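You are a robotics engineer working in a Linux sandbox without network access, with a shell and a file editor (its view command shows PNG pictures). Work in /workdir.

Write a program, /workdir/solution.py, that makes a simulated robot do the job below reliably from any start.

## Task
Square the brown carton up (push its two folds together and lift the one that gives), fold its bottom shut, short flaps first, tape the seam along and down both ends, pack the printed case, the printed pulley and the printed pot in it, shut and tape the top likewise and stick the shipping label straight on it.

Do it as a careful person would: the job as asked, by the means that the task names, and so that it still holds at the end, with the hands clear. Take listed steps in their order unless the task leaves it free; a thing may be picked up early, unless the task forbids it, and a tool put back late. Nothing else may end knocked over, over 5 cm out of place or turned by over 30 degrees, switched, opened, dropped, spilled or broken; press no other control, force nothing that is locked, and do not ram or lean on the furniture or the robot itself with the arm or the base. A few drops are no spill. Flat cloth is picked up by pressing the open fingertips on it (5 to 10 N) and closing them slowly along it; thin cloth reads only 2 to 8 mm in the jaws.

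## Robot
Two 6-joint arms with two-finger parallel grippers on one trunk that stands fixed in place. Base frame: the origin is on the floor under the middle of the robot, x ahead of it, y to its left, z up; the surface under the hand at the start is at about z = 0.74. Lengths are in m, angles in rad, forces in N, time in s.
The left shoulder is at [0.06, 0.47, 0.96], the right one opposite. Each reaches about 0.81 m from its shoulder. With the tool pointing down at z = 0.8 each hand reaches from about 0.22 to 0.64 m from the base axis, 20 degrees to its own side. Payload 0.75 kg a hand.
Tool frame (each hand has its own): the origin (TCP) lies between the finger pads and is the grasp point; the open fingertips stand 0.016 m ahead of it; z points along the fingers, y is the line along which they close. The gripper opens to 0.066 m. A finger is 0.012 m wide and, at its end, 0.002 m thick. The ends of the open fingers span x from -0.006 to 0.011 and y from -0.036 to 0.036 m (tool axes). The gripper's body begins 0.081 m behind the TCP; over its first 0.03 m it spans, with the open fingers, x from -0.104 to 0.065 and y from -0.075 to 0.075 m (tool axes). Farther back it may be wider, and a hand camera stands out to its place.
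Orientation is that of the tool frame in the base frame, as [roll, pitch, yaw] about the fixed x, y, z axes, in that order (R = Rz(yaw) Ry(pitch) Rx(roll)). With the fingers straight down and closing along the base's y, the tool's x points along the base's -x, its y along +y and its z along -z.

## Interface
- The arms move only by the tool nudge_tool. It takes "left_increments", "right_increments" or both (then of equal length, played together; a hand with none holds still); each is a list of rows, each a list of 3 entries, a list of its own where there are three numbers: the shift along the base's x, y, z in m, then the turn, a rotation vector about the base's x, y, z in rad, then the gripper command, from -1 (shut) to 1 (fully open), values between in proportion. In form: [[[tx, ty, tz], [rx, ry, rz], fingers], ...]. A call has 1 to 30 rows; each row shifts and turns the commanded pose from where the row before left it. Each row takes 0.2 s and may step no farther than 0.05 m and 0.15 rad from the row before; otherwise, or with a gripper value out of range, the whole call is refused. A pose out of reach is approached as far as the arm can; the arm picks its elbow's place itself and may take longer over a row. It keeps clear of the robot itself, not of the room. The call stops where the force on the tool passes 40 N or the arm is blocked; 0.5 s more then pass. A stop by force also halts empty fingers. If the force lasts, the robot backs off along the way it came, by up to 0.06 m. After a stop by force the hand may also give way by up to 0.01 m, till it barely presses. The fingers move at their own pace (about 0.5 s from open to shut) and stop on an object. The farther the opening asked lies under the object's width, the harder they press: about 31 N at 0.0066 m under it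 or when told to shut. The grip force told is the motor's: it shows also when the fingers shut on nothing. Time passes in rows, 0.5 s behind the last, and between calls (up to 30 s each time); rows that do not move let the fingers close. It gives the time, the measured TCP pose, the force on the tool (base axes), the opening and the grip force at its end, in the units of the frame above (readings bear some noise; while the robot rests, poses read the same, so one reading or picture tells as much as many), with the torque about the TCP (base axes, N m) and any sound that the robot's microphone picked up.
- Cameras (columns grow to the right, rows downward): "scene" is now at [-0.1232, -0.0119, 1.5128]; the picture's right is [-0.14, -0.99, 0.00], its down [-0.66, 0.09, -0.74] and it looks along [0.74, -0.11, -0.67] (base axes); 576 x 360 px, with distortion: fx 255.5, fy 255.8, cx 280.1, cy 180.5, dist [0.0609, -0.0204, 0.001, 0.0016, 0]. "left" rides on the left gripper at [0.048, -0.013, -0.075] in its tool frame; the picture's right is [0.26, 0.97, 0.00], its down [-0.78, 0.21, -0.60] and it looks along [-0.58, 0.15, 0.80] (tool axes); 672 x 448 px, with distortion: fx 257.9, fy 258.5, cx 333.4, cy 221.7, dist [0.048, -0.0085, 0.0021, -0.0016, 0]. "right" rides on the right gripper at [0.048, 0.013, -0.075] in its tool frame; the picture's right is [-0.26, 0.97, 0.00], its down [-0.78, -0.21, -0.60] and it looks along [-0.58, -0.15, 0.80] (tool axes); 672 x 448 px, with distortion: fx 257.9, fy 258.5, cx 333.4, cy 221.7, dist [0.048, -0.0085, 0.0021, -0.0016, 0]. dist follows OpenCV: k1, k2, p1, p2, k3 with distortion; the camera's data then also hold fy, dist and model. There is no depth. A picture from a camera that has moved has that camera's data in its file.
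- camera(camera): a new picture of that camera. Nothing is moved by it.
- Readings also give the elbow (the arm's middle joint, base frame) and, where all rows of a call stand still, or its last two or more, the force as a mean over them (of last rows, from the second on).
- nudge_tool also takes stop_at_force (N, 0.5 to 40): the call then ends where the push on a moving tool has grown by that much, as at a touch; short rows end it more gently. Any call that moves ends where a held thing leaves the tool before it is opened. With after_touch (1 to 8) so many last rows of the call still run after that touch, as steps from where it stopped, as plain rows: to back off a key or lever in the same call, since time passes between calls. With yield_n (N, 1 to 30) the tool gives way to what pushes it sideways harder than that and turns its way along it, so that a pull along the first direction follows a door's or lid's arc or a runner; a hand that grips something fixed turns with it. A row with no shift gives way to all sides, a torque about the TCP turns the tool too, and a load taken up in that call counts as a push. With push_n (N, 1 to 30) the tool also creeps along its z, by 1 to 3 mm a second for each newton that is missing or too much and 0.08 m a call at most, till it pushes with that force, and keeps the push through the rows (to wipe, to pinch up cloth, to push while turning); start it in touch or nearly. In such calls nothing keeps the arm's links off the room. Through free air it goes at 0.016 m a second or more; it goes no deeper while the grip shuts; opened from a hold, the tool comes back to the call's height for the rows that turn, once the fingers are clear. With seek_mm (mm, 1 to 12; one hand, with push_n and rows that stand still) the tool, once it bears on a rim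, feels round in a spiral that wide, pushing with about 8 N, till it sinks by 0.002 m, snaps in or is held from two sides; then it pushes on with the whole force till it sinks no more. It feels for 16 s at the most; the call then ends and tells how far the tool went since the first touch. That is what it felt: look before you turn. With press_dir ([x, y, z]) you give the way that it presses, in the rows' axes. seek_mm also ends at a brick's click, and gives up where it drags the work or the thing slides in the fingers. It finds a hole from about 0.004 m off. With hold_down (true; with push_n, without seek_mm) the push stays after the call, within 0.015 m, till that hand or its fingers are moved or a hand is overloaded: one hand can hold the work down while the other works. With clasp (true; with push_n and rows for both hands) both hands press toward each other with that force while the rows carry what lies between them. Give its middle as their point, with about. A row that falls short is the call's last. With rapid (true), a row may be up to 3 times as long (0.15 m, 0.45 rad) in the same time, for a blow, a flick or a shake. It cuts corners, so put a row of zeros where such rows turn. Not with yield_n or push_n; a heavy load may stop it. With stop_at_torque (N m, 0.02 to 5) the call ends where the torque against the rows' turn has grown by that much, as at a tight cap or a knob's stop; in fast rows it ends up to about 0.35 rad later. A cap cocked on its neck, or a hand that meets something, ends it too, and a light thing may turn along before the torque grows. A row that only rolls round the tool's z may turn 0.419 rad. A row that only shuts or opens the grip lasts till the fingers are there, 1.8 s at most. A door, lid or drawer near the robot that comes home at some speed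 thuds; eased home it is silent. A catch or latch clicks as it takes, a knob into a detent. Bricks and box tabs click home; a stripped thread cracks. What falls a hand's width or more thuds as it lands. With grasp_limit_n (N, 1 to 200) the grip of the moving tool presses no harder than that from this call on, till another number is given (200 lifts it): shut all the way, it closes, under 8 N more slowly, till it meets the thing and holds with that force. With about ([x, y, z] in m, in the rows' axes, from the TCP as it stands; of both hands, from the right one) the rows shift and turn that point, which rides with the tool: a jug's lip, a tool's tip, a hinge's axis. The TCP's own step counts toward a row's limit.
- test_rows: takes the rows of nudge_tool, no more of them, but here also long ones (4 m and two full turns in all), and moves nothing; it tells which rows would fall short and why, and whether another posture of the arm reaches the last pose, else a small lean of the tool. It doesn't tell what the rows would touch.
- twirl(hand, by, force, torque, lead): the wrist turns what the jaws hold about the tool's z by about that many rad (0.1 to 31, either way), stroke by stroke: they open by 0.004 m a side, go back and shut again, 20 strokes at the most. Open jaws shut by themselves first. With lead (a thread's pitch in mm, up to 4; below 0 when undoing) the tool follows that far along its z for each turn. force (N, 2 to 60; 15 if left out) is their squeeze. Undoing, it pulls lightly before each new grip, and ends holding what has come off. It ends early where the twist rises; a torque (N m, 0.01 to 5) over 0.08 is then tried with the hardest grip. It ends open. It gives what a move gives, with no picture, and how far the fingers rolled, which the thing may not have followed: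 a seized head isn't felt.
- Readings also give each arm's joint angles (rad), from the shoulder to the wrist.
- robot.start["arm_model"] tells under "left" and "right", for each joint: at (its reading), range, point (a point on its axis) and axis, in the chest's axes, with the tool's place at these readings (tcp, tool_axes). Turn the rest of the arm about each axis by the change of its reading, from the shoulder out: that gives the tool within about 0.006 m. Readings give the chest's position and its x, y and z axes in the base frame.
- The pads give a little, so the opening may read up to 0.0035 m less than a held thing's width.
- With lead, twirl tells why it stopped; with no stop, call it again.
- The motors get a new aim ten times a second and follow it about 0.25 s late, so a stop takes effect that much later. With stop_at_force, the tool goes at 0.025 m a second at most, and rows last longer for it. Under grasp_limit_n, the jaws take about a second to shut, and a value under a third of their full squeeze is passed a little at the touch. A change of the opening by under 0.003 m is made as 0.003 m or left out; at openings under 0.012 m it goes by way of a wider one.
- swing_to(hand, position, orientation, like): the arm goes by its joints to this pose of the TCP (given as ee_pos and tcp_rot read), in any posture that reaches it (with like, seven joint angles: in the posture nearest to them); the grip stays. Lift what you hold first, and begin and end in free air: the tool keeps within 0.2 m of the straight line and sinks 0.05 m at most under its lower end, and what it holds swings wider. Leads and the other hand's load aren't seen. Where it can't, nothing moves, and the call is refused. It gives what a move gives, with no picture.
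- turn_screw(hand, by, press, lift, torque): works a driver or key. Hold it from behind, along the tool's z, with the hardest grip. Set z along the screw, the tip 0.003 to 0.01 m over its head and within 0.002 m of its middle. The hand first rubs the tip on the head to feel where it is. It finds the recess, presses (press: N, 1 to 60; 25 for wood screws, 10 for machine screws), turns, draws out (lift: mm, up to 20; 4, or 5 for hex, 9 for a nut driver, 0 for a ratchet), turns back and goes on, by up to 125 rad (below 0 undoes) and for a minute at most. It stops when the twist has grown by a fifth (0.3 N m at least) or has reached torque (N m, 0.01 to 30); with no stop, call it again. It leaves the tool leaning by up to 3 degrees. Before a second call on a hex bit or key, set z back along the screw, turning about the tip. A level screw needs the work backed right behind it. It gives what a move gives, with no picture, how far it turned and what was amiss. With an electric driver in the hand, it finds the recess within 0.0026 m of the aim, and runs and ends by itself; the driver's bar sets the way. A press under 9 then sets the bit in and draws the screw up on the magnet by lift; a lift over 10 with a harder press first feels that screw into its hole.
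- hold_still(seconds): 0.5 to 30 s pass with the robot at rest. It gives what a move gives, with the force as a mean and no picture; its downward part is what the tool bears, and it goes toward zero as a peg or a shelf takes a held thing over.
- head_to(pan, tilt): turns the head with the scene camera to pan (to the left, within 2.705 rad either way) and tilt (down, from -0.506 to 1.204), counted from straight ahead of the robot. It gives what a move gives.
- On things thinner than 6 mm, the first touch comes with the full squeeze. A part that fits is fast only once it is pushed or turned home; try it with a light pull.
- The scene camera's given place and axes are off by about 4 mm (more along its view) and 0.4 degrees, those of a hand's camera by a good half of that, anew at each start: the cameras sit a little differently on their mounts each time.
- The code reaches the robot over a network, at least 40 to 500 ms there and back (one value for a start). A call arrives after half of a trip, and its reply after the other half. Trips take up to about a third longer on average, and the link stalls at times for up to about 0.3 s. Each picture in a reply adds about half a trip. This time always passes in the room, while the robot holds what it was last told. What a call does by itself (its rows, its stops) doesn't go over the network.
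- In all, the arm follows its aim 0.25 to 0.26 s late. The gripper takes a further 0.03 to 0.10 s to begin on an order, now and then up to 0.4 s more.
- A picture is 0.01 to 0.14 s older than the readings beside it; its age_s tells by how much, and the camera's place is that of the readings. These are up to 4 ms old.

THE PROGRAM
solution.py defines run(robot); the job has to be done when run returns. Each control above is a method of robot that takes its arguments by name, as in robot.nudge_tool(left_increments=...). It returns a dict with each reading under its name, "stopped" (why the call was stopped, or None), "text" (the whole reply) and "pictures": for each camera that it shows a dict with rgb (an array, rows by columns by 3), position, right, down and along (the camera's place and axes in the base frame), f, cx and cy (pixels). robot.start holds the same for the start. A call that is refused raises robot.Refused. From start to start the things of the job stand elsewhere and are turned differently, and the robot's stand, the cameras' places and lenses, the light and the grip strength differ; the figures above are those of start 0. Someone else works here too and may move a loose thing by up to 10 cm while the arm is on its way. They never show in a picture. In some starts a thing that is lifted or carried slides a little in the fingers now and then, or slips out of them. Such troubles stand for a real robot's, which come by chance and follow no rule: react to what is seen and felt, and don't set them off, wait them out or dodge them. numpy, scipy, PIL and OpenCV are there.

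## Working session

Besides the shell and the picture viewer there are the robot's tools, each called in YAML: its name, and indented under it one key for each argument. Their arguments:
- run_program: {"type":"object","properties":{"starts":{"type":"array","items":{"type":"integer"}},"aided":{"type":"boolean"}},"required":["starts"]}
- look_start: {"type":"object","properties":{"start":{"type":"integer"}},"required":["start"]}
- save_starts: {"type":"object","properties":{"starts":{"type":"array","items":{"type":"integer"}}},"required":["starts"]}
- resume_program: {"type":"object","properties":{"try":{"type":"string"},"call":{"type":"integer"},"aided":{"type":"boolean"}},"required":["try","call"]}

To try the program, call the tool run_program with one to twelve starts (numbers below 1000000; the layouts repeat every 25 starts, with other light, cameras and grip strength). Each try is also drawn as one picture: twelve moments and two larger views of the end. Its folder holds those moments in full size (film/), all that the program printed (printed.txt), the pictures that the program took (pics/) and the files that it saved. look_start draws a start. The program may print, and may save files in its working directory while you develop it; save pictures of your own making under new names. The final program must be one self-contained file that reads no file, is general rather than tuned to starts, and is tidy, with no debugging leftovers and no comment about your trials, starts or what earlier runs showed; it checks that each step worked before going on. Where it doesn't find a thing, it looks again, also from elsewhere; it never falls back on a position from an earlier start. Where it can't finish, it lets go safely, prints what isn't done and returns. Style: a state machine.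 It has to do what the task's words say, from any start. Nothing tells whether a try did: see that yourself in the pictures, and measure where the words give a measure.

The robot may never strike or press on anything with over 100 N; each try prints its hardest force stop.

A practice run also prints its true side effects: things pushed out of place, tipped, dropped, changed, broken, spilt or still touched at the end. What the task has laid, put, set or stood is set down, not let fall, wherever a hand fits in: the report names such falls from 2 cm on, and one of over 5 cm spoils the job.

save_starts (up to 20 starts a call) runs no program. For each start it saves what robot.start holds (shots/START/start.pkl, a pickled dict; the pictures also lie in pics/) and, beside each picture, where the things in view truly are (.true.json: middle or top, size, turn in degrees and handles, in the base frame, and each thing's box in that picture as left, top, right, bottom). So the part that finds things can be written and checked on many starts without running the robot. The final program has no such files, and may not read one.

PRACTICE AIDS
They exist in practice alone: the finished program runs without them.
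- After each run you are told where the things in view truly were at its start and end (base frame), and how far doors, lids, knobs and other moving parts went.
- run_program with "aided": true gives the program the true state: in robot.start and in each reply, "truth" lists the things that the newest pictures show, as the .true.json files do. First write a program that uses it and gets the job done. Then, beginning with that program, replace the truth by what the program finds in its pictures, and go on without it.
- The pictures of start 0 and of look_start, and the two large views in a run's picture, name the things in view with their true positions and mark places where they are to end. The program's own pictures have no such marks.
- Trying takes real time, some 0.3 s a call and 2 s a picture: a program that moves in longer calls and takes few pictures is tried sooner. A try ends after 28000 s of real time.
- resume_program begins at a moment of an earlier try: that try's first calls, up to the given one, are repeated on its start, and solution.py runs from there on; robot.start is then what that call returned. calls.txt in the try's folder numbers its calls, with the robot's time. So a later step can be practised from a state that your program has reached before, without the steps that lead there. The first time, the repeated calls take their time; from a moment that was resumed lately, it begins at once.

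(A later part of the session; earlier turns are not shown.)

```bash
cd /workdir && cat src/h_job.py | sed -n 1,430p
```

```text
# ---------------------------------------------------------------- the job

# Camera place, the point on the table it looks at (y toward the hand's own side), and roll.
SURVEY = (((0.30, 0.38, 1.08), (0.42, 0.36), 0.0), ((0.44, 0.38, 1.05), (0.55, 0.32), -0.3),
          ((0.44, 0.24, 1.08), (0.44, 0.34), 0.8), ((0.48, 0.32, 1.06), (0.50, 0.18), -1.3),
          ((0.47, 0.17, 1.06), (0.62, 0.08), -0.4), ((0.41, 0.12, 1.06), (0.45, -0.12), -1.3),
          ((0.28, 0.14, 1.07), (0.38, 0.10), 0.1), ((0.30, 0.24, 1.10), (0.55, 0.16), -0.1))


class Job:
    def __init__(self, robot):
        self.body = Body(robot)
        self.room = Room()
        self.carton = None
        self.parts = {}
        self.gun = self.gun_home = self.hold = self.label = None
        self.taped = 0                  # how many of the carton's ends are taped shut
        self.retaped = False            # whether the tape on its upper end had to be laid again
        self.creased = False            # whether the short flaps of its open end are known to stay down
        self.bound_for = None           # where the carton was last to go
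        self.carries = None             # the name of the part in the left hand
        self.unpacked, self.slot_side = list(SLOTS), 1

    def survey(self):
        body = self.body
        for h in HANDS:
            body.swing(h, body.arms[h].resting())
        body.take(body.robot.head_to(pan=0, tilt=0.85))
        views = []
        for stops in zip(SURVEY, SURVEY[4:] + SURVEY[:4]):
            body.go(**{h: surveying(h, *stop) for h, stop in zip(HANDS, stops)})
            views += [(h, body.picture(h)) for h in HANDS]
        body.rest()
        scene = body.picture("scene")
        for camera in HANDS + ("scene",):
            body.gains[camera] = balance([view for h, view in views + [("scene", scene)] if h == camera])
        counts = calibrate(body.arms, views)
        rough, strength = find_flat_carton(scene)
        self.carton, fine = locate([view for _, view in views], rough, 0.018, 3)
        R = about_z(self.carton.yaw - rough.yaw)
        body.head = scene.p, scene.R = self.carton.centre + R @ (scene.p - rough.centre), R @ scene.R
        self.note("survey", counts, strength, fine, self.carton.centre - rough.centre)
        self.room.front, back = table_limits(scene)
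        self.room.put("leaflet", vec(back + 0.1, 0, 0), 0, (0.2, 1.2), 1.0)
        self.note_things(scene)
        return "place_flat"

    def note_things(self, scene):
        """Notes where the things stand that the hands and the carton must keep clear of."""
        room = self.room
        self.gun = find_gun(scene) or self.gun
        if self.gun:
            middle, yaw = self.gun
            room.put("gun handle", middle + about_z(yaw) @ HANDLE, yaw, (0.125, 0.03), TABLE + 0.045)
            room.put("gun roll", middle + about_z(yaw) @ HUB, yaw, (0.1, 0.1), TABLE + 0.058)
            room.put("gun roller", middle + about_z(yaw) @ ROLLER, yaw, (0.04, 0.04), TABLE + 0.058)
        middle, yaw, score = find_feeder(scene)
        self.note("feeder", middle, score, None)
        if score > 0.75:
            self.label = middle, yaw
            room.put("feeder", middle + 0.026 * heading(yaw), yaw, (0.12, 0.12), FEEDER_TOP)
            room.put("label", middle, yaw, LABEL_SIZE, FEEDER_TOP)
        row = [found[0] for found in (find_part(scene, name) for name in PART_SIZES) if found]
        if len(row) == 3 and "board" not in room.boxes:
            room.put("board", np.mean(row, 0), bearing(row[0] - row[2]), (0.3, 0.13), PART_FOOT)
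        for name in self.unpacked:
            self.see_part(scene, name)

    def see_part(self, view, name):
        found = find_part(view, name)
        if found and "board" in self.room.boxes and not self.room.covers("board", found[0]):
            found = find_part(view, name, TABLE)
        if found and self.carton.up > 0 and self.room.beside(self.carton).covers("carton", found[0]):
            return None
        if found:
            self.parts[name] = foot, yaw = found
            self.room.put(name, foot, yaw, PART_SIZES[name], foot[2] + PART_SIZES[name][2])
        return found

    def reach(self, moves, shifts=np.zeros((1, 3)), most=1.0):
        """1 where the arms can follow these (hand, path) pairs with ease, below 0 where not at all."""
        ease = np.full(len(shifts), most)
        for hand, path in moves:
            left = ease > -0.3
            ease[left] = np.minimum(ease[left], self.body.arms[hand].margins(path, shifts[left]).max(0) / 0.2)
        return ease

    def choose_place(self, plan, near, yaws, options=(None,), check=lambda carton: 1):
        """The best place for a piece of work, as near to a given one as is easy: (carton, option, ease)."""
        places = grid(vec(0.44, -0.02, 0), X, Y, (0.24, 0.36), 0.01).reshape(-1, 3)
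        found = []
        for yaw, (rank, option) in itertools.product([near.yaw, *rad(yaws)], enumerate(options)):
            carton = near.but(yaw=yaw)
            points, moves = plan(carton, option)
            away = np.vstack([places - near.foot * LEVEL, np.zeros(3)])
            on_table = (points[:, 0].min() + np.ptp(points[:, 0]) / 4 + away[:, 0] - self.room.front) / 0.03
            ease = np.minimum(self.reach(moves, away, 2.0), on_table)
            away, ease = away[ease > -0.25], ease[ease > -0.25]
            points = np.vstack([points] + [gripper_points(path) for _, path in moves])
            ease = np.minimum(ease, self.room.clearance(points, away) / 0.015)
            way = norm(away, axis=1) + 0.15 * abs(wrap(yaw - near.yaw))
            price = 1.5 * way + 0.55 * (near is self.carton) * (way > 0) + 0.03 * rank - 0.1 * np.clip(ease - 1, 0, 1)
            ease = np.minimum(ease, 1)
            found += [(ease[k], price[k], carton.centre + away[k], yaw, option) for k in np.flatnonzero(ease > -0.4)]
        best, most = None, -np.inf
        for ease, price, place, yaw, option in sorted(found, key=lambda f: f[1] - f[0])[:400]:
            if ease - price > most:
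                carton = near.but(place=place, yaw=yaw)
                ease = min(ease, check(carton))
                if ease > -0.4 and ease - price > most:
                    best, most = (carton, option, ease), ease - price
        if not best:
            raise Failed("there is no place for the carton within reach")
        return best

    def drag_way(self, goal):
        """The places that the carton passes on its way to a goal, and the ease of that way."""
        now = self.carton
        if self.is_at(goal):
            return [], 1
        ways, paths = [], towing_paths if now.up and self.taped <= (now.up > 0) else drag_paths
        for aside in (np.zeros(3), -0.03 * X, 0.04 * Y - 0.02 * X, 0.04 * Y, -0.03 * Y):
            stops = [now.but(place=now.centre + (goal.centre - now.centre) * f + aside * min(1, 4 * f, 4 - 4 * f),
                             yaw=now.yaw + wrap(goal.yaw - now.yaw) * f) for f in np.linspace(0, 1, 9)]
            ease = min(1, self.room.clearance(np.vstack([c.outline() for c in stops[1:]])) / 0.01 + 0.7)
            ways.append((stops, min(ease, *self.reach(paths(stops).items())) if ease > 0 else ease))
            if ways[-1][1] >= 1:
                break
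        return strongest(ways)

    def plan_opening(self):
        """A place to open the carton, and how far it may slide there."""
        return self.choose_place(opening, self.carton, np.arange(-125, -80, 6), (0.1, 0.07, 0.13),
                                 lambda flat: self.drag_way(flat)[1])

    def plan_closing(self, near, check):
        return self.choose_place(closing, near, np.arange(-45, -9, 5), check=check)

    def plan_packing(self, near, check=lambda carton: 1):
        return self.choose_place(packing, near, np.arange(-65, 0, 10), (1, -1), lambda carton: min(
            check(carton), *(self.pick_way(name, carton)[1] + 0.5 for name in self.unpacked)))

    def pick_way(self, name, carton):
        """The best way for the left hand to lean at a part, as (direction, degrees), and its ease."""
        place, yaw = self.parts[name]
        if name != "case":
            yaw = bearing(from_shoulder("left", place))
        room = self.room.beside(carton)
        best = None, -np.inf
        for angle, lean in itertools.product((0, 180) if name == "case" else (0, 30, -30, 60, -60, 90, -90), (25, 15, 35)):
            way, price = (heading(yaw + rad(angle)), lean), abs(lean - 25) / 30
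            if 1 - price > best[1]:
                path = picking_path(name, place, *way, self.slot_side)
                ease = min(room.clearance(gripper_points(path), but=(name, "board")) / 0.01,
                           *self.reach([("left", path)]))
                best = strongest([best, (way, ease - price)])
        return best

    def plan_labelling(self):
        """The way to take the label, as (grasp, pitch), and a place for the carton that suits it."""
        def ease(way, room):
            points = gripper_points(densify(peeling_path(self.label, *way)))
            return min(room.clearance(points, but=("label", "feeder", "leaflet")), points[:, 2].min() - TABLE) / 0.015

        def worth(way):
            free = min(ease(way, self.room), *self.reach([("right", peeling_path(self.label, *way))]))
            stays = min(ease(way, self.room.beside(self.carton)), *self.reach(labelling(self.carton, way[0])[1]))
            return free + 0.4 * max(stays, 0) - 0.01 * way[1] - 0.003 * abs(way[0][0] - 25)

        way = max(itertools.product(itertools.product((15, 25, 35, 45), (1, -1)), (18, 25, 33, 42)), key=worth)
        return way, self.choose_place(
            labelling, self.carton, np.arange(-40, 11, 10), way[:1],
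            lambda carton: min(ease(way, self.room.beside(carton)), self.drag_way(carton)[1]))[0]

    def see_carton(self, *guesses, shears=(0,), enough=0.34):
        """Finds the carton, shaped like one of the guesses: near them, else farther off."""
        views, found = [self.body.picture("scene")], []
        for reach, swing in ((0.035, 10), (0.14, 40)):
            found += [locate(views, guess, reach, swing, shears) for guess in guesses or [self.carton]]
            carton, strength = strongest(found)
            self.note("see", carton, strength)
            if strength > enough:
                break
        if strength < 0.34:
            raise Failed("the carton is not to be seen as it should be")
        self.carton, self.bound_for = carton, None
        return carton

    def check_carton(self):
        """A last look, past the hands, before they close in."""
        views = [self.body.picture("scene")]
        near, strength = locate(views, self.carton, 0.009, 4)
        self.note("check", near.centre - self.carton.centre, deg(near.yaw - self.carton.yaw), strength)
        if strength < 0.4:
            far, more = locate(views, self.carton, 0.12, 30)
            self.note("far", far.centre - self.carton.centre, deg(far.yaw - self.carton.yaw), more)
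            if more > strength + 0.04:
                self.carton = far
                raise Failed("the carton has been moved")

    def drag(self, goal):
        """Slides the flat or the sealed carton to a place, under the fingertips of both hands."""
        body, stops = self.body, self.drag_way(goal)[0]
        above, on = drag_paths(stops, 0.028), drag_paths(stops, -0.009)
        body.go(grip=dict(left=-1, right=-1), **{h: [shifted(above[h][0], 0.06 * Z)] + on[h] for h in HANDS})
        body.move(**{h: above[h][0] for h in HANDS})
        body.settle(*HANDS)
        self.check_carton()
        body.move(**{h: on[h][0] for h in HANDS}, step=0.012)
        body.move(**on, step=0.012)
        body.move(**{h: above[h][-1] for h in HANDS})
        body.rest()
        self.see_carton(goal, stops[0])

    def place_flat(self):
        goal, self.slide, ease = self.plan_opening()
        self.note("goal", goal, self.slide, ease)
        if self.is_at(goal):
            return "open_up"
        self.drag(goal)
        return "open_up" if self.is_at(goal, 0.012) else "place_flat"

    def is_at(self, goal, within=1e-6):
        return norm(goal.centre - self.carton.centre) + 0.1 * abs(wrap(goal.yaw - self.carton.yaw)) < within

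    def open_up(self):
        """Pushes the folds together, lifts the right one, and goes well past square, for the card springs back."""
        body, arm, u, slide = self.body, self.body.arms["right"], self.carton.u, self.slide
        carton = self.carton.but(place=self.carton.centre - 0.012 * u)
        rise = dict(left=0.0, right=0.0)

        def poses(hand, *stages):
            return [shifted(fold_poses(carton, slide, *stage)[hand], rise[hand] * Z) for stage in stages]

        def height(hand, stage):
            return (body.where(hand)[0] - poses(hand, stage)[0][0])[2]

        now = carton.shear
        body.go(grip=dict(left=0.2, right=0.2), **dict(opening(carton, slide)[1][:2]))
        body.move(left=poses("left", (now, 0, 0.025)), right=poses("right", (now, 0.04, 0.025)))
        body.settle(*HANDS)
        self.check_carton()
        body.move(left=poses("left", (now, 0, 0.004)), right=poses("right", (now, 0.04)), step=0.006)
        body.touch(*HANDS[:1 + (now < 8)])
        rise["left"] = height("left", (now,))
        feel(self, "touch")
        rise["right"] = height("right", (now,)) + 0.004 if now < 8 else 0
        change = 0.0
        for attempt in range(8):
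            for gap in (0.03, 0.022, 0.014, 0.008)[attempt > 0:]:
                body.move(right=poses("right", (now, gap)), step=0.005)
                feel(self, gap, ["right"])
                arm.trim = arm.trim + 0.5 * (arm.goal - arm.q) * (gap > 0.01)
            body.move(right=poses("right", (now, -0.002)), step=0.008)
            feel(self, "in")
            if now > 15:
                break
            body.press(left=5 * u - 2 * Z, right=-11 * u)
            flat = self.span()
            feel(self, "press")
            body.move(right=poses("right", (10,), (20,)) + [shifted(poses("right", (30,))[0], -slide / 6 * u)],
                      step=0.008, push=dict(right=-9 * u))
            given = flat - self.span()
            feel(self, "given %.4f" % given)
            if 0.006 < given < 0.024:
                break
            # pushed too low, the carton rises flat; too high, the fingers slip over its fold
            body.move(right=poses("right", (7, 0, 0.003)), step=0.012)
            body.move(right=poses("right", (now, 0.025, 0.012)), step=0.012, push=dict(right=0 * u))
            need = 1 if given < 0.006 else -1
            change = need * (0.001 if need * change < 0 else 0.002)
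            rise["right"] += change
        else:
            raise Failed("the carton does not give")
        rise["left"] += 0.001
        body.move(left=poses("left", (30,)), right=poses("right", (30,)), push=dict(left=7 * u))
        for shear, force, down in ((45, 7, 1), (65, 5, 1), (85, 4, 3)):
            if shear > now:
                body.move(**{h: poses(h, (shear,)) for h in HANDS}, step=0.012,
                          push=dict(left=(force + 2) * u, right=-force * u - down * Z))
                feel(self, shear)
        body.move(left=poses("left", (85, 0.03, 0.015), (85, 0.1, 0.1)), push=dict(left=0 * u))
        feel(self, "away")
        for shear in (100, 115, 125, 135):
            body.move(right=poses("right", (shear,)), step=0.012, push=dict(right=-2 * u - 3 * Z))
            feel(self, shear, ["right"])
        body.move(right=poses("right", (120,), (105,), (90,), (80, 0.01), (80, 0.03, 0.1)), step=0.015,
                  push=dict(right=0 * u))
        feel(self, "off", ["right"])
        body.rest()
        if self.see_carton(opened(carton, slide, 85), shears=(-20, -10, 0, 10)).shear < 68:
            raise Failed("the carton has sprung back")
        return "stand_up"

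    def stand_up(self):
        body = self.body
        goal = self.plan_closing(Carton((0.39, -0.06), rad(-30), -1, self.carton.shear),
                                 lambda carton: self.room.clearance(shape(carton)) / 0.015 - 1)[0]
        self.note("goal", goal)
        self.bound_for, path = goal, stand_path(self.carton, goal)
        body.go(grip=dict(left=0.6), left=path)
        body.move(left=path[1])
        body.settle("left")
        self.check_carton()
        body.move(left=path[2], step=0.015)
        body.grip(left=-1)
        feel(self, body.width("left"), ["left"])
        if body.width("left") < 0.001:
            raise Failed("the flap is not in the fingers")
        for pose in path[3:]:
            body.move(left=pose, step=0.015, angle=0.08)
            feel(self, "lift", ["left"])
        body.grip(left=0)
        self.carton = goal
        self.back_off("left")
        self.see_carton(shears=(-6, 0, 6))
        return "place_open"

    def place_open(self):
        """Tows the standing carton by a flap to where the next piece of work can be done."""
        body = self.body
        packs = self.carton.up > 0 and self.unpacked
        goal, option, ease = (self.plan_packing if packs else self.plan_closing)(
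            self.carton, lambda carton: self.drag_way(carton)[1] + 0.5)
        self.slot_side = option or self.slot_side
        stops = self.drag_way(goal)[0]
        self.note("goal", goal, ease)
        if stops:
            path = towing_paths(stops)["left"]
            body.go(grip=dict(left=1), left=[shifted(path[0], 0.075 * Z + 0.03 * self.carton.n)] + path)
            body.move(left=shifted(path[0], 0.045 * Z))
            body.settle("left")
            self.check_carton()
            body.move(left=path[0], step=0.012)
            body.grip(left=-1)
            if body.width("left") < 0.001:
                raise Failed("the flap is not in the fingers")
            body.move(left=[shifted(pose, 0.003 * Z) for pose in path], step=0.015)
            body.grip(left=0)
            self.carton = goal
            self.back_off("left")
            self.see_carton(shears=(-6, 0, 6))
            if not self.is_at(goal, 0.015):
                return "place_open"
        return "seek_part" if packs else "fold_short"

    def fold_short(self):
        """Folds the short flaps in and pinches them against their walls, so that they stay down."""
        body = self.body
        paths = short_flap_paths(self.carton)
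        body.go(grip=dict(left=1, right=1), **paths)
        body.move(**{h: paths[h][1] for h in HANDS})
        body.settle(*HANDS)
        self.check_carton()
        for k in (2, 4, 6):
            body.move(**{h: paths[h][k:k + 2] for h in HANDS}, step=0.012)
            feel(self, k)
        body.grip(left=-1, right=-1)
        feel(self, "%.4f %.4f" % (body.width("left"), body.width("right")))
        self.creased = all(0.005 < body.width(h) < 0.012 for h in HANDS)
        body.grip(left=1, right=1)
        body.move(**{h: shifted(paths[h][-1], 0.13 * Z) for h in HANDS}, step=0.015)
        if not self.creased:
            raise Failed("a short flap has not gone down")
        body.rest()
        self.see_carton(self.carton.folded(90, 0).but(shear=90), shears=(-4, 0, 4))
        return "fold_long"

    def fold_long(self):
        body = self.body
        (_, stop), (_, far), (_, near), (_, both) = long_flap_paths(self.carton)
        body.go(grip=dict(left=-1, right=1), left=far + both, right=stop + near)
        body.move(left=far[1], right=stop[1])
        body.settle(*HANDS)
        self.check_carton()
        body.move(right=stop[2], step=0.012)
        body.move(left=far[2:4], step=0.012)
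        feel(self, "far")
        body.move(left=far[4:], step=0.012, push=dict(left=-9 * Z))
        feel(self, "far")
        body.move(right=near[:2])
        body.move(right=near[2], step=0.012, push=dict(left=-12 * Z - 4 * self.carton.n))
        body.move(right=near[3], step=0.012)
        feel(self, "near")
        body.move(right=near[4:6], step=0.012, push=dict(left=-9 * Z, right=-11 * Z))
        feel(self, "near")
        body.move(left=both[0], push=dict(left=0 * Z))
        body.move(left=both[1], grip=dict(left=1))
        body.move(left=both[2], step=0.012, push=dict(left=-14 * Z))
        feel(self, "both")
        body.move(right=near[6:], push=dict(right=0 * Z))
        body.rest("right")
        feel(self, "held")
        self.see_carton(self.carton.folded(90, 90))
        return "take_gun"

    def take_gun(self):
        body, arm = self.body, self.body.arms["right"]
        self.gun = find_gun(body.picture("scene")) or self.gun
        body.go(grip=dict(right=1), right=gun_path(self.gun))
        self.roll_side = np.sign(arm.goal[5])
        for attempt in range(5):
            found = find_handle(body.picture("right"), self.gun[1])
            self.note("gun", found and found[0] - self.gun[0], found and deg(found[1]), body.robot.T["red tape gun"]["centre"], body.robot.T["red tape gun"]["yaw"], None)
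            if not found or norm(found[0] - self.gun[0]) > 0.04:
                raise Failed("the tape gun is not under the hand")
            if attempt and norm((found[0] - self.gun[0])[:2]) < 0.008:
                break
            self.gun = found
            path = gun_path(self.gun, self.roll_side)
            body.move(right=path[1])
            body.settle("right")
        self.gun_home = self.gun_home or self.gun
        body.move(right=path[2], step=0.012)
        body.grip(right=-1, squeeze=14)
        self.note("gun width", body.width("right"), body.reply["right_grasp_force"], None)
        if not 0.018 < body.width("right") < 0.04:
            raise Failed("the tape gun is not in the fingers")
        self.hold = Hold()
        for pose in path[3:]:
            arm.load = min(Hold.WEIGHT, arm.load[0] + 1.5), self.hold.middle
            body.move(right=pose, step=0.012)
            if pose is path[5]:
                body.grip(right=-1)         # the gun has turned between the pads as far as it should
        body.move(right=swung(path[-1], self.hold.pose(self.carton, *TAPE_WAY[0]), self.roll_side))
        return "aim_gun"

    def roll(self, along, height, lean, ahead=0.0, down=0.0, step=0.008):
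```

```bash
cd /workdir && cat src/h_job.py | sed -n 430,850p
```

```text
    def roll(self, along, height, lean, ahead=0.0, down=0.0, step=0.008):
        """Sends the roller to a place on the track, pressing ahead or down, and gives the place it got to.

        The next step makes up for what the arm lacks, and follows the surface that it presses on.
        """
        body, carton = self.body, self.carton
        body.arms["right"].point, body.heard = self.hold.roller, []
        aim, force = vec(along, 0, height), vec(ahead, 0, -down)
        body.move(right=self.hold.pose(carton, aim + self.lack, lean, self.steer, carton.track @ force),
                  step=step, angle=0.05, push=dict(right=carton.track @ force))
        (p, R), (q, S) = body.where("right"), body.goal("right")
        off = (p - q + (R - S) @ self.hold.roller) @ carton.track
        place = aim + self.lack + off
        self.lack = np.clip(self.lack + 0.6 * np.where(np.abs(force) > 2, off, aim - place), -0.025, 0.025)
        gshow(self, f"{mm(aim)[::2]} at{mm(place)} lack{mm(self.lack)} st{deg(self.steer):.0f}", False)
        return place

    def tape_wall(self, start, heights, lean):
        """Steps the roller up to an end wall till tape is heard to run off, and rolls it through these heights.

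        Pressed much harder than that, the gun would twist out of the fingers. Gives the place along the track.
        """
        way = -np.sign(start)
        self.roll(start, heights[0], lean, step=0.015)
        for along in start + way * np.arange(0, 0.046, 0.003):
            wall = self.roll(along, heights[0], lean)[0]
            if "rip" in self.body.heard:
                break
        else:
            wall = start + way * 0.03
        for height in heights[1:]:
            self.roll(wall + 0.0015 * way, height, lean)
        return wall

    def tape_lid(self, stop):
        """Rolls on along the seam in short steps. Where no tape is heard to run off, goes back and presses harder."""
        force = 10
        while self.along < stop:
            self.along += 0.01
            lean = np.interp(self.along, (-0.04, 0.04, 0.07), (4, 8, 47))
            place = self.roll(self.along, 0.012, lean, 0.5, force)
            if "rip" in self.body.heard:
                self.laid = self.along
            elif self.along - self.laid > 0.035 and force < 14:
                self.along, force = self.laid - 0.005, force + 2
        return place

    def sight_roller(self, place, reach=0.0):
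        """How far the left hand's camera sees the roller from a place on the track, and the gun's tilt."""
        near = self.carton.lid + self.carton.track @ (place + 0.008 * X)
        seen, tilt, score = find_roller(self.body.picture("left"), self.carton, near, reach)
        self.note("sight", (seen - near) @ self.carton.track, deg(tilt), score, None)
        if score < 0.3:
            raise Failed("the tape gun's roller is not where it should be")
        return seen - near, tilt

    def aim_gun(self):
        """Looks at the seam and at the gun, and puts right what is known of both."""
        body = self.body
        self.carton, score = find_seam(body.picture("left"), self.carton)
        self.note("seam", self.carton, score)
        self.lack, self.steer = np.zeros(3), 0.0
        for _ in range(4):
            place = self.roll(-0.15, 0.035, 6)
            off, tilt = self.sight_roller(place, 0.025)
            self.hold = Hold(self.hold.pivot - deg(tilt), self.hold.roller + off @ body.where("right")[1])
            if norm(off) < 0.003 and abs(tilt) < 0.025:
                break
        if abs(self.hold.pivot - Hold.PIVOT) > 16:
            raise Failed("the tape gun has slid in the fingers")
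        return "tape_first_half"

    def tape_first_half(self):
        """Up the far end, over its edge and along the seam. The left hand's camera keeps the roller on its track."""
        body, across = self.body, self.carton.n
        self.tape_wall(-0.148, (-0.036, -0.043, -0.03, -0.02, -0.01, 0, 0.01, 0.02), -2)
        self.roll(-0.104, 0.02, 0)
        self.along = self.laid = -0.112
        for stop in (-0.105, -0.085, -0.055, -0.025, 0.005, 0.025):
            place = self.tape_lid(stop)
            aside = self.sight_roller(vec(place[0], 0, 0.012))[0] @ across
            self.steer = np.clip(-aside / 0.07, -0.12, 0.12)
            self.hold.roller = self.hold.roller + 0.4 * aside * across @ body.where("right")[1]
        self.hold.roller = self.hold.roller - (place[2] - 0.01) * Z @ body.where("right")[1]
        self.lack[2] -= place[2] - 0.01
        return "tape_second_half"

    def tape_second_half(self):
        """The left hand makes way, and the roller goes on to the near end and down it."""
        body, carton = self.body, self.carton
        path = beside_path(carton)
        body.move(left=path[0], push=dict(left=0 * Z))
        body.move(left=path[1:-1], grip=dict(left=-1))
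        body.move(left=path[-1], step=0.012, push=dict(left=-14 * Z))
        level, follow = self.tape_lid(0.075)[2], self.lack[2]
        for along in np.arange(0.09, END + 0.045, 0.007):
            self.lack[2] = follow
            if self.roll(along, 0.012, 47, 0.5, 9)[2] < level - 0.006:
                break
        else:
            raise Failed("the roller does not go over the edge")
        self.lack[::2], self.steer = 0, 0.0
        wall = self.tape_wall(END + 0.032, (-0.014, -0.002, -0.012, -0.022, -0.032, -0.042), 56)
        self.roll(wall + 0.025, -0.042, 56)
        body.move(right=[self.hold.pose(carton, *stage) for stage in TAPE_WAY[-2:]], step=0.015)
        gshow(self, "off")
        return "put_gun"

    def put_gun(self):
        body, arm = self.body, self.body.arms["right"]
        self.back_off("left")
        path = gun_path(self.gun_home, self.roll_side, self.hold.pivot)
        body.move(right=swung(path[-1], self.hold.pose(self.carton, (-0.12, 0, 0.06), 10), self.roll_side)[::-1])
        for pose in path[-2:1:-1]:
            body.move(right=pose, step=0.012)
            arm.load = max(0, arm.load[0] - 1), self.hold.middle
        body.grip(right=1)
        self.hold = None
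        body.move(right=path[1::-1])
        return "check_tape"

    def check_tape(self):
        """Looks whether the tape runs all along the seam and down both ends."""
        body, carton = self.body, self.carton
        looks = [looking(carton.lid + about_z(carton.yaw) @ vec(along, across, height), carton.lid + END * carton.u,
                         carton.yaw + roll)
                 for along, across, height, roll in itertools.product((0.22, 0.2), (-0.17, -0.21), (0.13, 0.16), (1.8, 1.3))]
        body.go(right=self.easiest("right", looks))
        far = body.picture("right")
        body.rest("right")
        carton = self.see_carton(*(carton.folded(90, angle) for angle in (90, 70, 45)))
        scene = body.picture("scene")
        self.note_things(scene)
        down = np.outer(np.arange(0.012, 0.031 if self.retaped else 0.043, 0.006), Z)
        strip = [tape_on(view, points, carton.n) - least for view, points, least in (
            (far, carton.lid - 0.006 * Z + END * carton.u - down, 0.06),
            (scene, carton.lid + np.outer(np.linspace(0.1, -0.1, 23), carton.u), 0.07),
            (scene, carton.lid - END * carton.u - down, 0.14))]
        self.note("tape", strip[0] / 10, strip[1].min(), strip[1].argmin(), strip[2] / 10)
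        self.retaped = np.hstack(strip).min() < 0
        if self.retaped:
            return "fold_long"
        self.taped, self.creased = self.taped + 1, False
        return "turn_over" if carton.up < 0 else "place_shut"

    def span(self):
        """Distance between the fingertips of the two hands."""
        (p, R), (q, S) = map(self.body.where, HANDS)
        return norm(p + R @ TIP - q - S @ TIP)

    def turn_over(self):
        body = self.body
        start = self.choose_place(clasp, self.carton, np.arange(-40, 11, 5), check=lambda c: self.drag_way(c)[1] + 0.5)[0]
        self.note("goal", start)
        if not self.is_at(start):
            self.drag(start)
            return "turn_over"
        goal = self.plan_packing(Carton((0.39, 0.03), rad(-30), 1, 180 - start.shear, start.flaps))[0]
        goal = self.choose_place(clasp, goal, np.arange(-40, 11, 5),
                                 check=lambda c: min(self.reach(turning_paths(start, c).items())))[0]
        self.note("goal", goal)
        paths = turning_paths(start, goal)
        body.go(grip=dict(left=1, right=1), **paths)
        body.move(**{h: paths[h][1] for h in HANDS})
        body.settle(*HANDS)
        self.check_carton()
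        body.move(**{h: paths[h][2] for h in HANDS}, step=0.01)
        self.bound_for, spans = goal, []
        for middle, A, lean in turning_frames(start, goal):
            body.move(**clasping(middle, A, lean), step=0.015, angle=0.08,
                      push={h: -9 * side(h) * A[:, 1] for h in HANDS})
            cshow(self, lean)
            spans.append(self.span())
            if spans[-1] < max(0.135, spans[0] - 0.014):
                raise Failed("the carton has slipped from the hands")
        self.carton = goal
        body.move(**{h: paths[h][-2] for h in HANDS}, step=0.006, push={h: 0 * Z for h in HANDS})
        body.move(**{h: paths[h][-1] for h in HANDS})
        body.rest()
        self.see_carton(shears=(-4, 0, 4))
        return "place_open"

    def seek_part(self):
        return "pick_part" if self.see_part(self.body.picture("scene"), self.unpacked[0]) else "check_part"

    def pick_part(self):
        body, name = self.body, self.unpacked[0]
        way = self.pick_way(name, self.carton)[0]
        body.go(grip=dict(left=OPENING[name]), left=picking_path(name, self.parts[name][0], *way, self.slot_side))
        for attempt in range(6):
            was = self.parts[name][0]
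            path = picking_path(name, was, *way, self.slot_side)
            body.move(left=path[1 + (attempt > 0)])
            body.settle("left")
            found = self.see_part(body.picture("left"), name)
            self.note(name, found and found[0] - was, found and deg(found[1]), way, body.robot.T["printed " + name]["centre"], body.robot.T["printed " + name]["yaw"], None)
            if not found or norm(found[0] - was) > (0.015 if attempt else 0.04):
                raise Failed("the %s is not under the hand" % name)
            if attempt and norm(found[0] - was) < 0.005:
                break
            if name == "case":
                way = heading(bearing(way[0]) + wrap(found[1] - bearing(way[0]), np.pi)), way[1]
        body.move(left=path[3], step=0.01)
        body.grip(left=-1)
        self.note("width", body.width("left"), None)
        if not GRASPED[name][0] < body.width("left") < GRASPED[name][1]:
            raise Failed("the %s is not in the fingers" % name)
        self.carries = name
        body.move(left=shifted(path[3], 0.03 * Z), step=0.015)
        body.move(left=path[1::-1])
        return "put_part"

    def put_part(self):
        body, name = self.body, self.carries
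        path = packing_path(self.see_carton(), name, self.slot_side)
        body.go(left=path)
        body.settle("left")
        self.check_carton()
        body.move(left=path[1:], step=0.015)
        self.note(body.width("left"), body.lag("left"))
        body.grip(left=-0.4 if name == "pot" else 1)
        self.carries = None
        body.move(left=path[-2::-1], step=0.02)
        return "check_part"

    def check_part(self):
        """Looks into the carton. If the part is not there, looks for it all round."""
        body, name, carton = self.body, self.unpacked[0], self.carton
        body.go(left=self.easiest("left", [
            looking(carton.foot + 0.27 * Z - 0.03 * heading(carton.yaw + roll), carton.foot, carton.yaw + roll)
            for roll in (0, -0.5, -1.0, -1.5)]))
        view = body.picture("left")
        inside = grid(carton.foot + 0.02 * Z, carton.u, carton.n, (0.22, 0.15), 0.002)
        area = view.sample(inside, coloured(view, name).astype(np.float32)).sum() * 0.002 ** 2
        self.note(name, area * 1e4, body.robot.T["printed " + name])
        if area > 0.0005:
            self.unpacked.remove(name)
            self.room.boxes.pop(name, None)
            body.rest("left")
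            self.see_carton()
            return "seek_part" if self.unpacked else "place_open"
        for stop in SURVEY:
            body.go(left=surveying("left", *stop))
            if self.see_part(body.picture("left"), name):
                return "pick_part"
        raise Failed("the %s is nowhere to be seen" % name)

    def easiest(self, hand, poses):
        return max(poses, key=lambda pose: self.reach([(hand, [pose])])[0])

    def place_shut(self):
        """Slides the sealed carton to where it is out of the way to the label, and both hands reach its lid."""
        self.peeling, goal = self.plan_labelling()
        self.note("goal", goal, self.peeling)
        if self.is_at(goal):
            return "take_label"
        self.drag(goal)
        return "take_label" if self.is_at(goal, 0.012) else "place_shut"

    def take_label(self):
        """Pinches the end that stands out over the feeder, and draws the label off."""
        body = self.body
        before = find_label(body.picture("scene"), *self.label)
        middle, yaw = self.label
        body.go(right=looking(middle - 0.1 * heading(yaw) + 0.17 * Z, middle, yaw))
        *self.label, score = find_label(body.picture("right"), *self.label)
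        self.note("label", self.label[0], deg(self.label[1]), score, before[2], body.robot.T["shipping label"], None)
        if score < 0.45:
            raise Failed("the label is not on its feeder")
        path = peeling_path(self.label, *self.peeling)
        body.go(grip=dict(right=0), right=path)
        body.move(right=path[1])
        body.settle("right")
        after = find_label(body.picture("scene"), *self.label)
        self.note("again", after[0] - before[0], after[2], None)
        if norm(after[0] - before[0]) > 0.008:
            raise Failed("the feeder has been moved")
        body.move(right=path[2], step=0.012)
        body.grip(right=-1)
        body.move(right=path[3:], step=0.012)
        self.carries = "label"
        return "lay_label"

    def lay_label(self):
        """Sets the label straight over the lid, lays it down, and holds its far end while the fingers draw out."""
        body, grasp = self.body, self.peeling[0]
        middle, yaw = place = label_place(self.see_carton())
        strokes = smoothing_path(self.carton)
        body.go(right=laying_path(place, grasp))
        for _ in range(3):
            body.move(right=laying_path(place, grasp)[1])
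            body.settle("right")
            seen, way, score = find_label(body.picture("scene"), middle + 0.099 * Z, yaw, 0.025, 25, 13)
            self.note("hangs", seen - middle, deg(way - yaw), score, body.robot.T["shipping label"], deg(yaw), None)
            if score < 0.2:
                self.carries = None
                raise Failed("the label is not in the fingers")
            if abs(way - yaw) < rad(2.5) and norm((seen - middle)[:2]) < 0.008:
                break
            place = middle + about_z(yaw - way) @ ((place[0] - seen) * LEVEL), place[1] + yaw - way
        path = laying_path(place, grasp)
        body.go(grip=dict(left=0), left=strokes)
        body.move(right=path[2], step=0.015)
        body.settle("right")
        self.check_carton()
        body.move(right=path[3:6], step=0.008)
        body.move(left=strokes[1])
        body.move(left=strokes[2], step=0.01, push=dict(left=-9 * Z))
        body.grip(right=-0.7)
        self.carries = None
        body.move(right=path[6], step=0.008)
        body.move(right=path[7])
        body.rest("right")
        return "smooth_label"

    def smooth_label(self):
        body = self.body
        strokes = smoothing_path(self.carton)
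        body.move(left=strokes[3:-2], step=0.008)
        body.move(left=strokes[-2], push=dict(left=0 * Z))
        body.move(left=strokes[-1])
        body.rest("left")
        middle, yaw = label_place(self.see_carton())
        seen, way, score = find_label(body.picture("scene"), middle, yaw, 0.03, 20)
        self.note("label", seen - middle, deg(way - yaw), score, body.robot.T["shipping label"])
        if score < 0.3 or abs(way - yaw) > rad(8):
            print("Not done: the label does not lie straight on the lid.")
        return None

    def back_off(self, hand):
        """Lifts an empty hand off whatever it touches, and takes it to its resting place."""
        body, arm = self.body, self.body.arms[hand]
        p, R = body.goal(hand)
        up, inward = max(0.05, self.carton.top + 0.04 - p[2]) * Z, -from_shoulder(hand, p)
        for path in ([(p + 0.03 * Z, R), (p + up + back * inward, R)] for back in (0, 0.03, 0.08)):
            if arm.follow(densify([(p, R)] + path))[1] > -0.1:
                body.move(**{hand: path[0]}, push={hand: 0 * Z}, step=0.012)
                body.move(**{hand: path[1]})
                break
        arm.push = np.zeros(3)
        body.rest(hand)

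    def recover(self):
        """After a step has gone wrong: sees to what the hands still hold, or gets them clear."""
        body = self.body
        if self.hold and body.width("right") > 0.015:
            place = (body.goal("right")[0] + body.goal("right")[1] @ self.hold.roller - self.carton.lid) @ self.carton.track
            body.shift("right", max(0.005, 0.04 - place[2]) * Z, push=dict(right=0 * Z), step=0.012)
            return "put_gun"
        if self.carries == "label":
            body.shift("right", 0.06 * Z)
            return "lay_label"
        if self.carries and body.width("left") > 0.6 * GRASPED[self.carries][0]:
            self.back_off("left")
            return "put_part"
        self.hold = self.carries = None
        body.arms["right"].load = 0.0, TIP
        body.grip(**{h: max(body.arms[h].grip, min(1, body.width(h) / 0.033 - 0.5)) for h in HANDS})
        for h in HANDS:
            self.back_off(h)
        return "take_stock"

    def take_stock(self):
        """Looks at how things stand, and tells the step to go on from."""
        now = self.carton
        self.note_things(self.body.picture("scene"))
        if not now.up:
            guesses = [now.but(shear=shear) for shear in (2, 12, 25, 45, 65, 85)]
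        elif self.taped > (now.up > 0):
            guesses = [now]
        elif self.creased:
            guesses = [now.folded(90, angle) for angle in (0, 25, 50, 75, 90)]
        else:
            guesses = [now.folded(angle, 0) for angle in (0, 30, 60, 90)]
        carton = self.see_carton(*guesses, *filter(None, [self.bound_for]), shears=(-6, 0, 6), enough=0.5)
        if not carton.up:
            return "stand_up" if carton.shear > 68 else "open_up" if carton.shear > 8 else "place_flat"
        if self.taped > (carton.up > 0):
            return "place_shut" if carton.up > 0 else "turn_over"
        return "fold_long" if self.creased else "place_open"

    def let_go(self, hand):
        """Lowers what a hand holds till it bears on something, and opens the fingers."""
        body = self.body
        if (self.hold and hand == "right") or (self.carries in SLOTS and hand == "left"):
                body.touch(hand, step=0.005, most=0.4)
        body.grip(**{hand: 1})

    def give_up(self):
        """Sets down what the hands hold, gets them clear, and tells what is left to do."""
        steps = [self.put_gun] * bool(self.hold) + [
            functools.partial(step, hand) for step in (self.let_go, self.back_off) for hand in HANDS]
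        for step in steps:
                step()
        left = (["square the carton up"] * (not (self.carton and self.carton.up))
                + ["shut and tape the bottom"] * (self.taped < 1) + ["pack the " + name for name in self.unpacked]
                + ["shut and tape the top"] * (self.taped < 2) + ["stick the label on"])
        print("Not done: " + ", ".join(left) + ".")

    def note(self, *what):
        pass


def run(robot):
    """Each state is a method of the job, and gives the name of the next one."""
    job, state, visits = Job(robot), "survey", collections.Counter()
    while state:
        visits[state] += 1
        if visits[state] > 12:
            return job.give_up()
        try:
            state = getattr(job, state)()
        except Exception as trouble:
            print("%s: %s" % (state, trouble))
            state = "recover" if job.carton else "survey"
```

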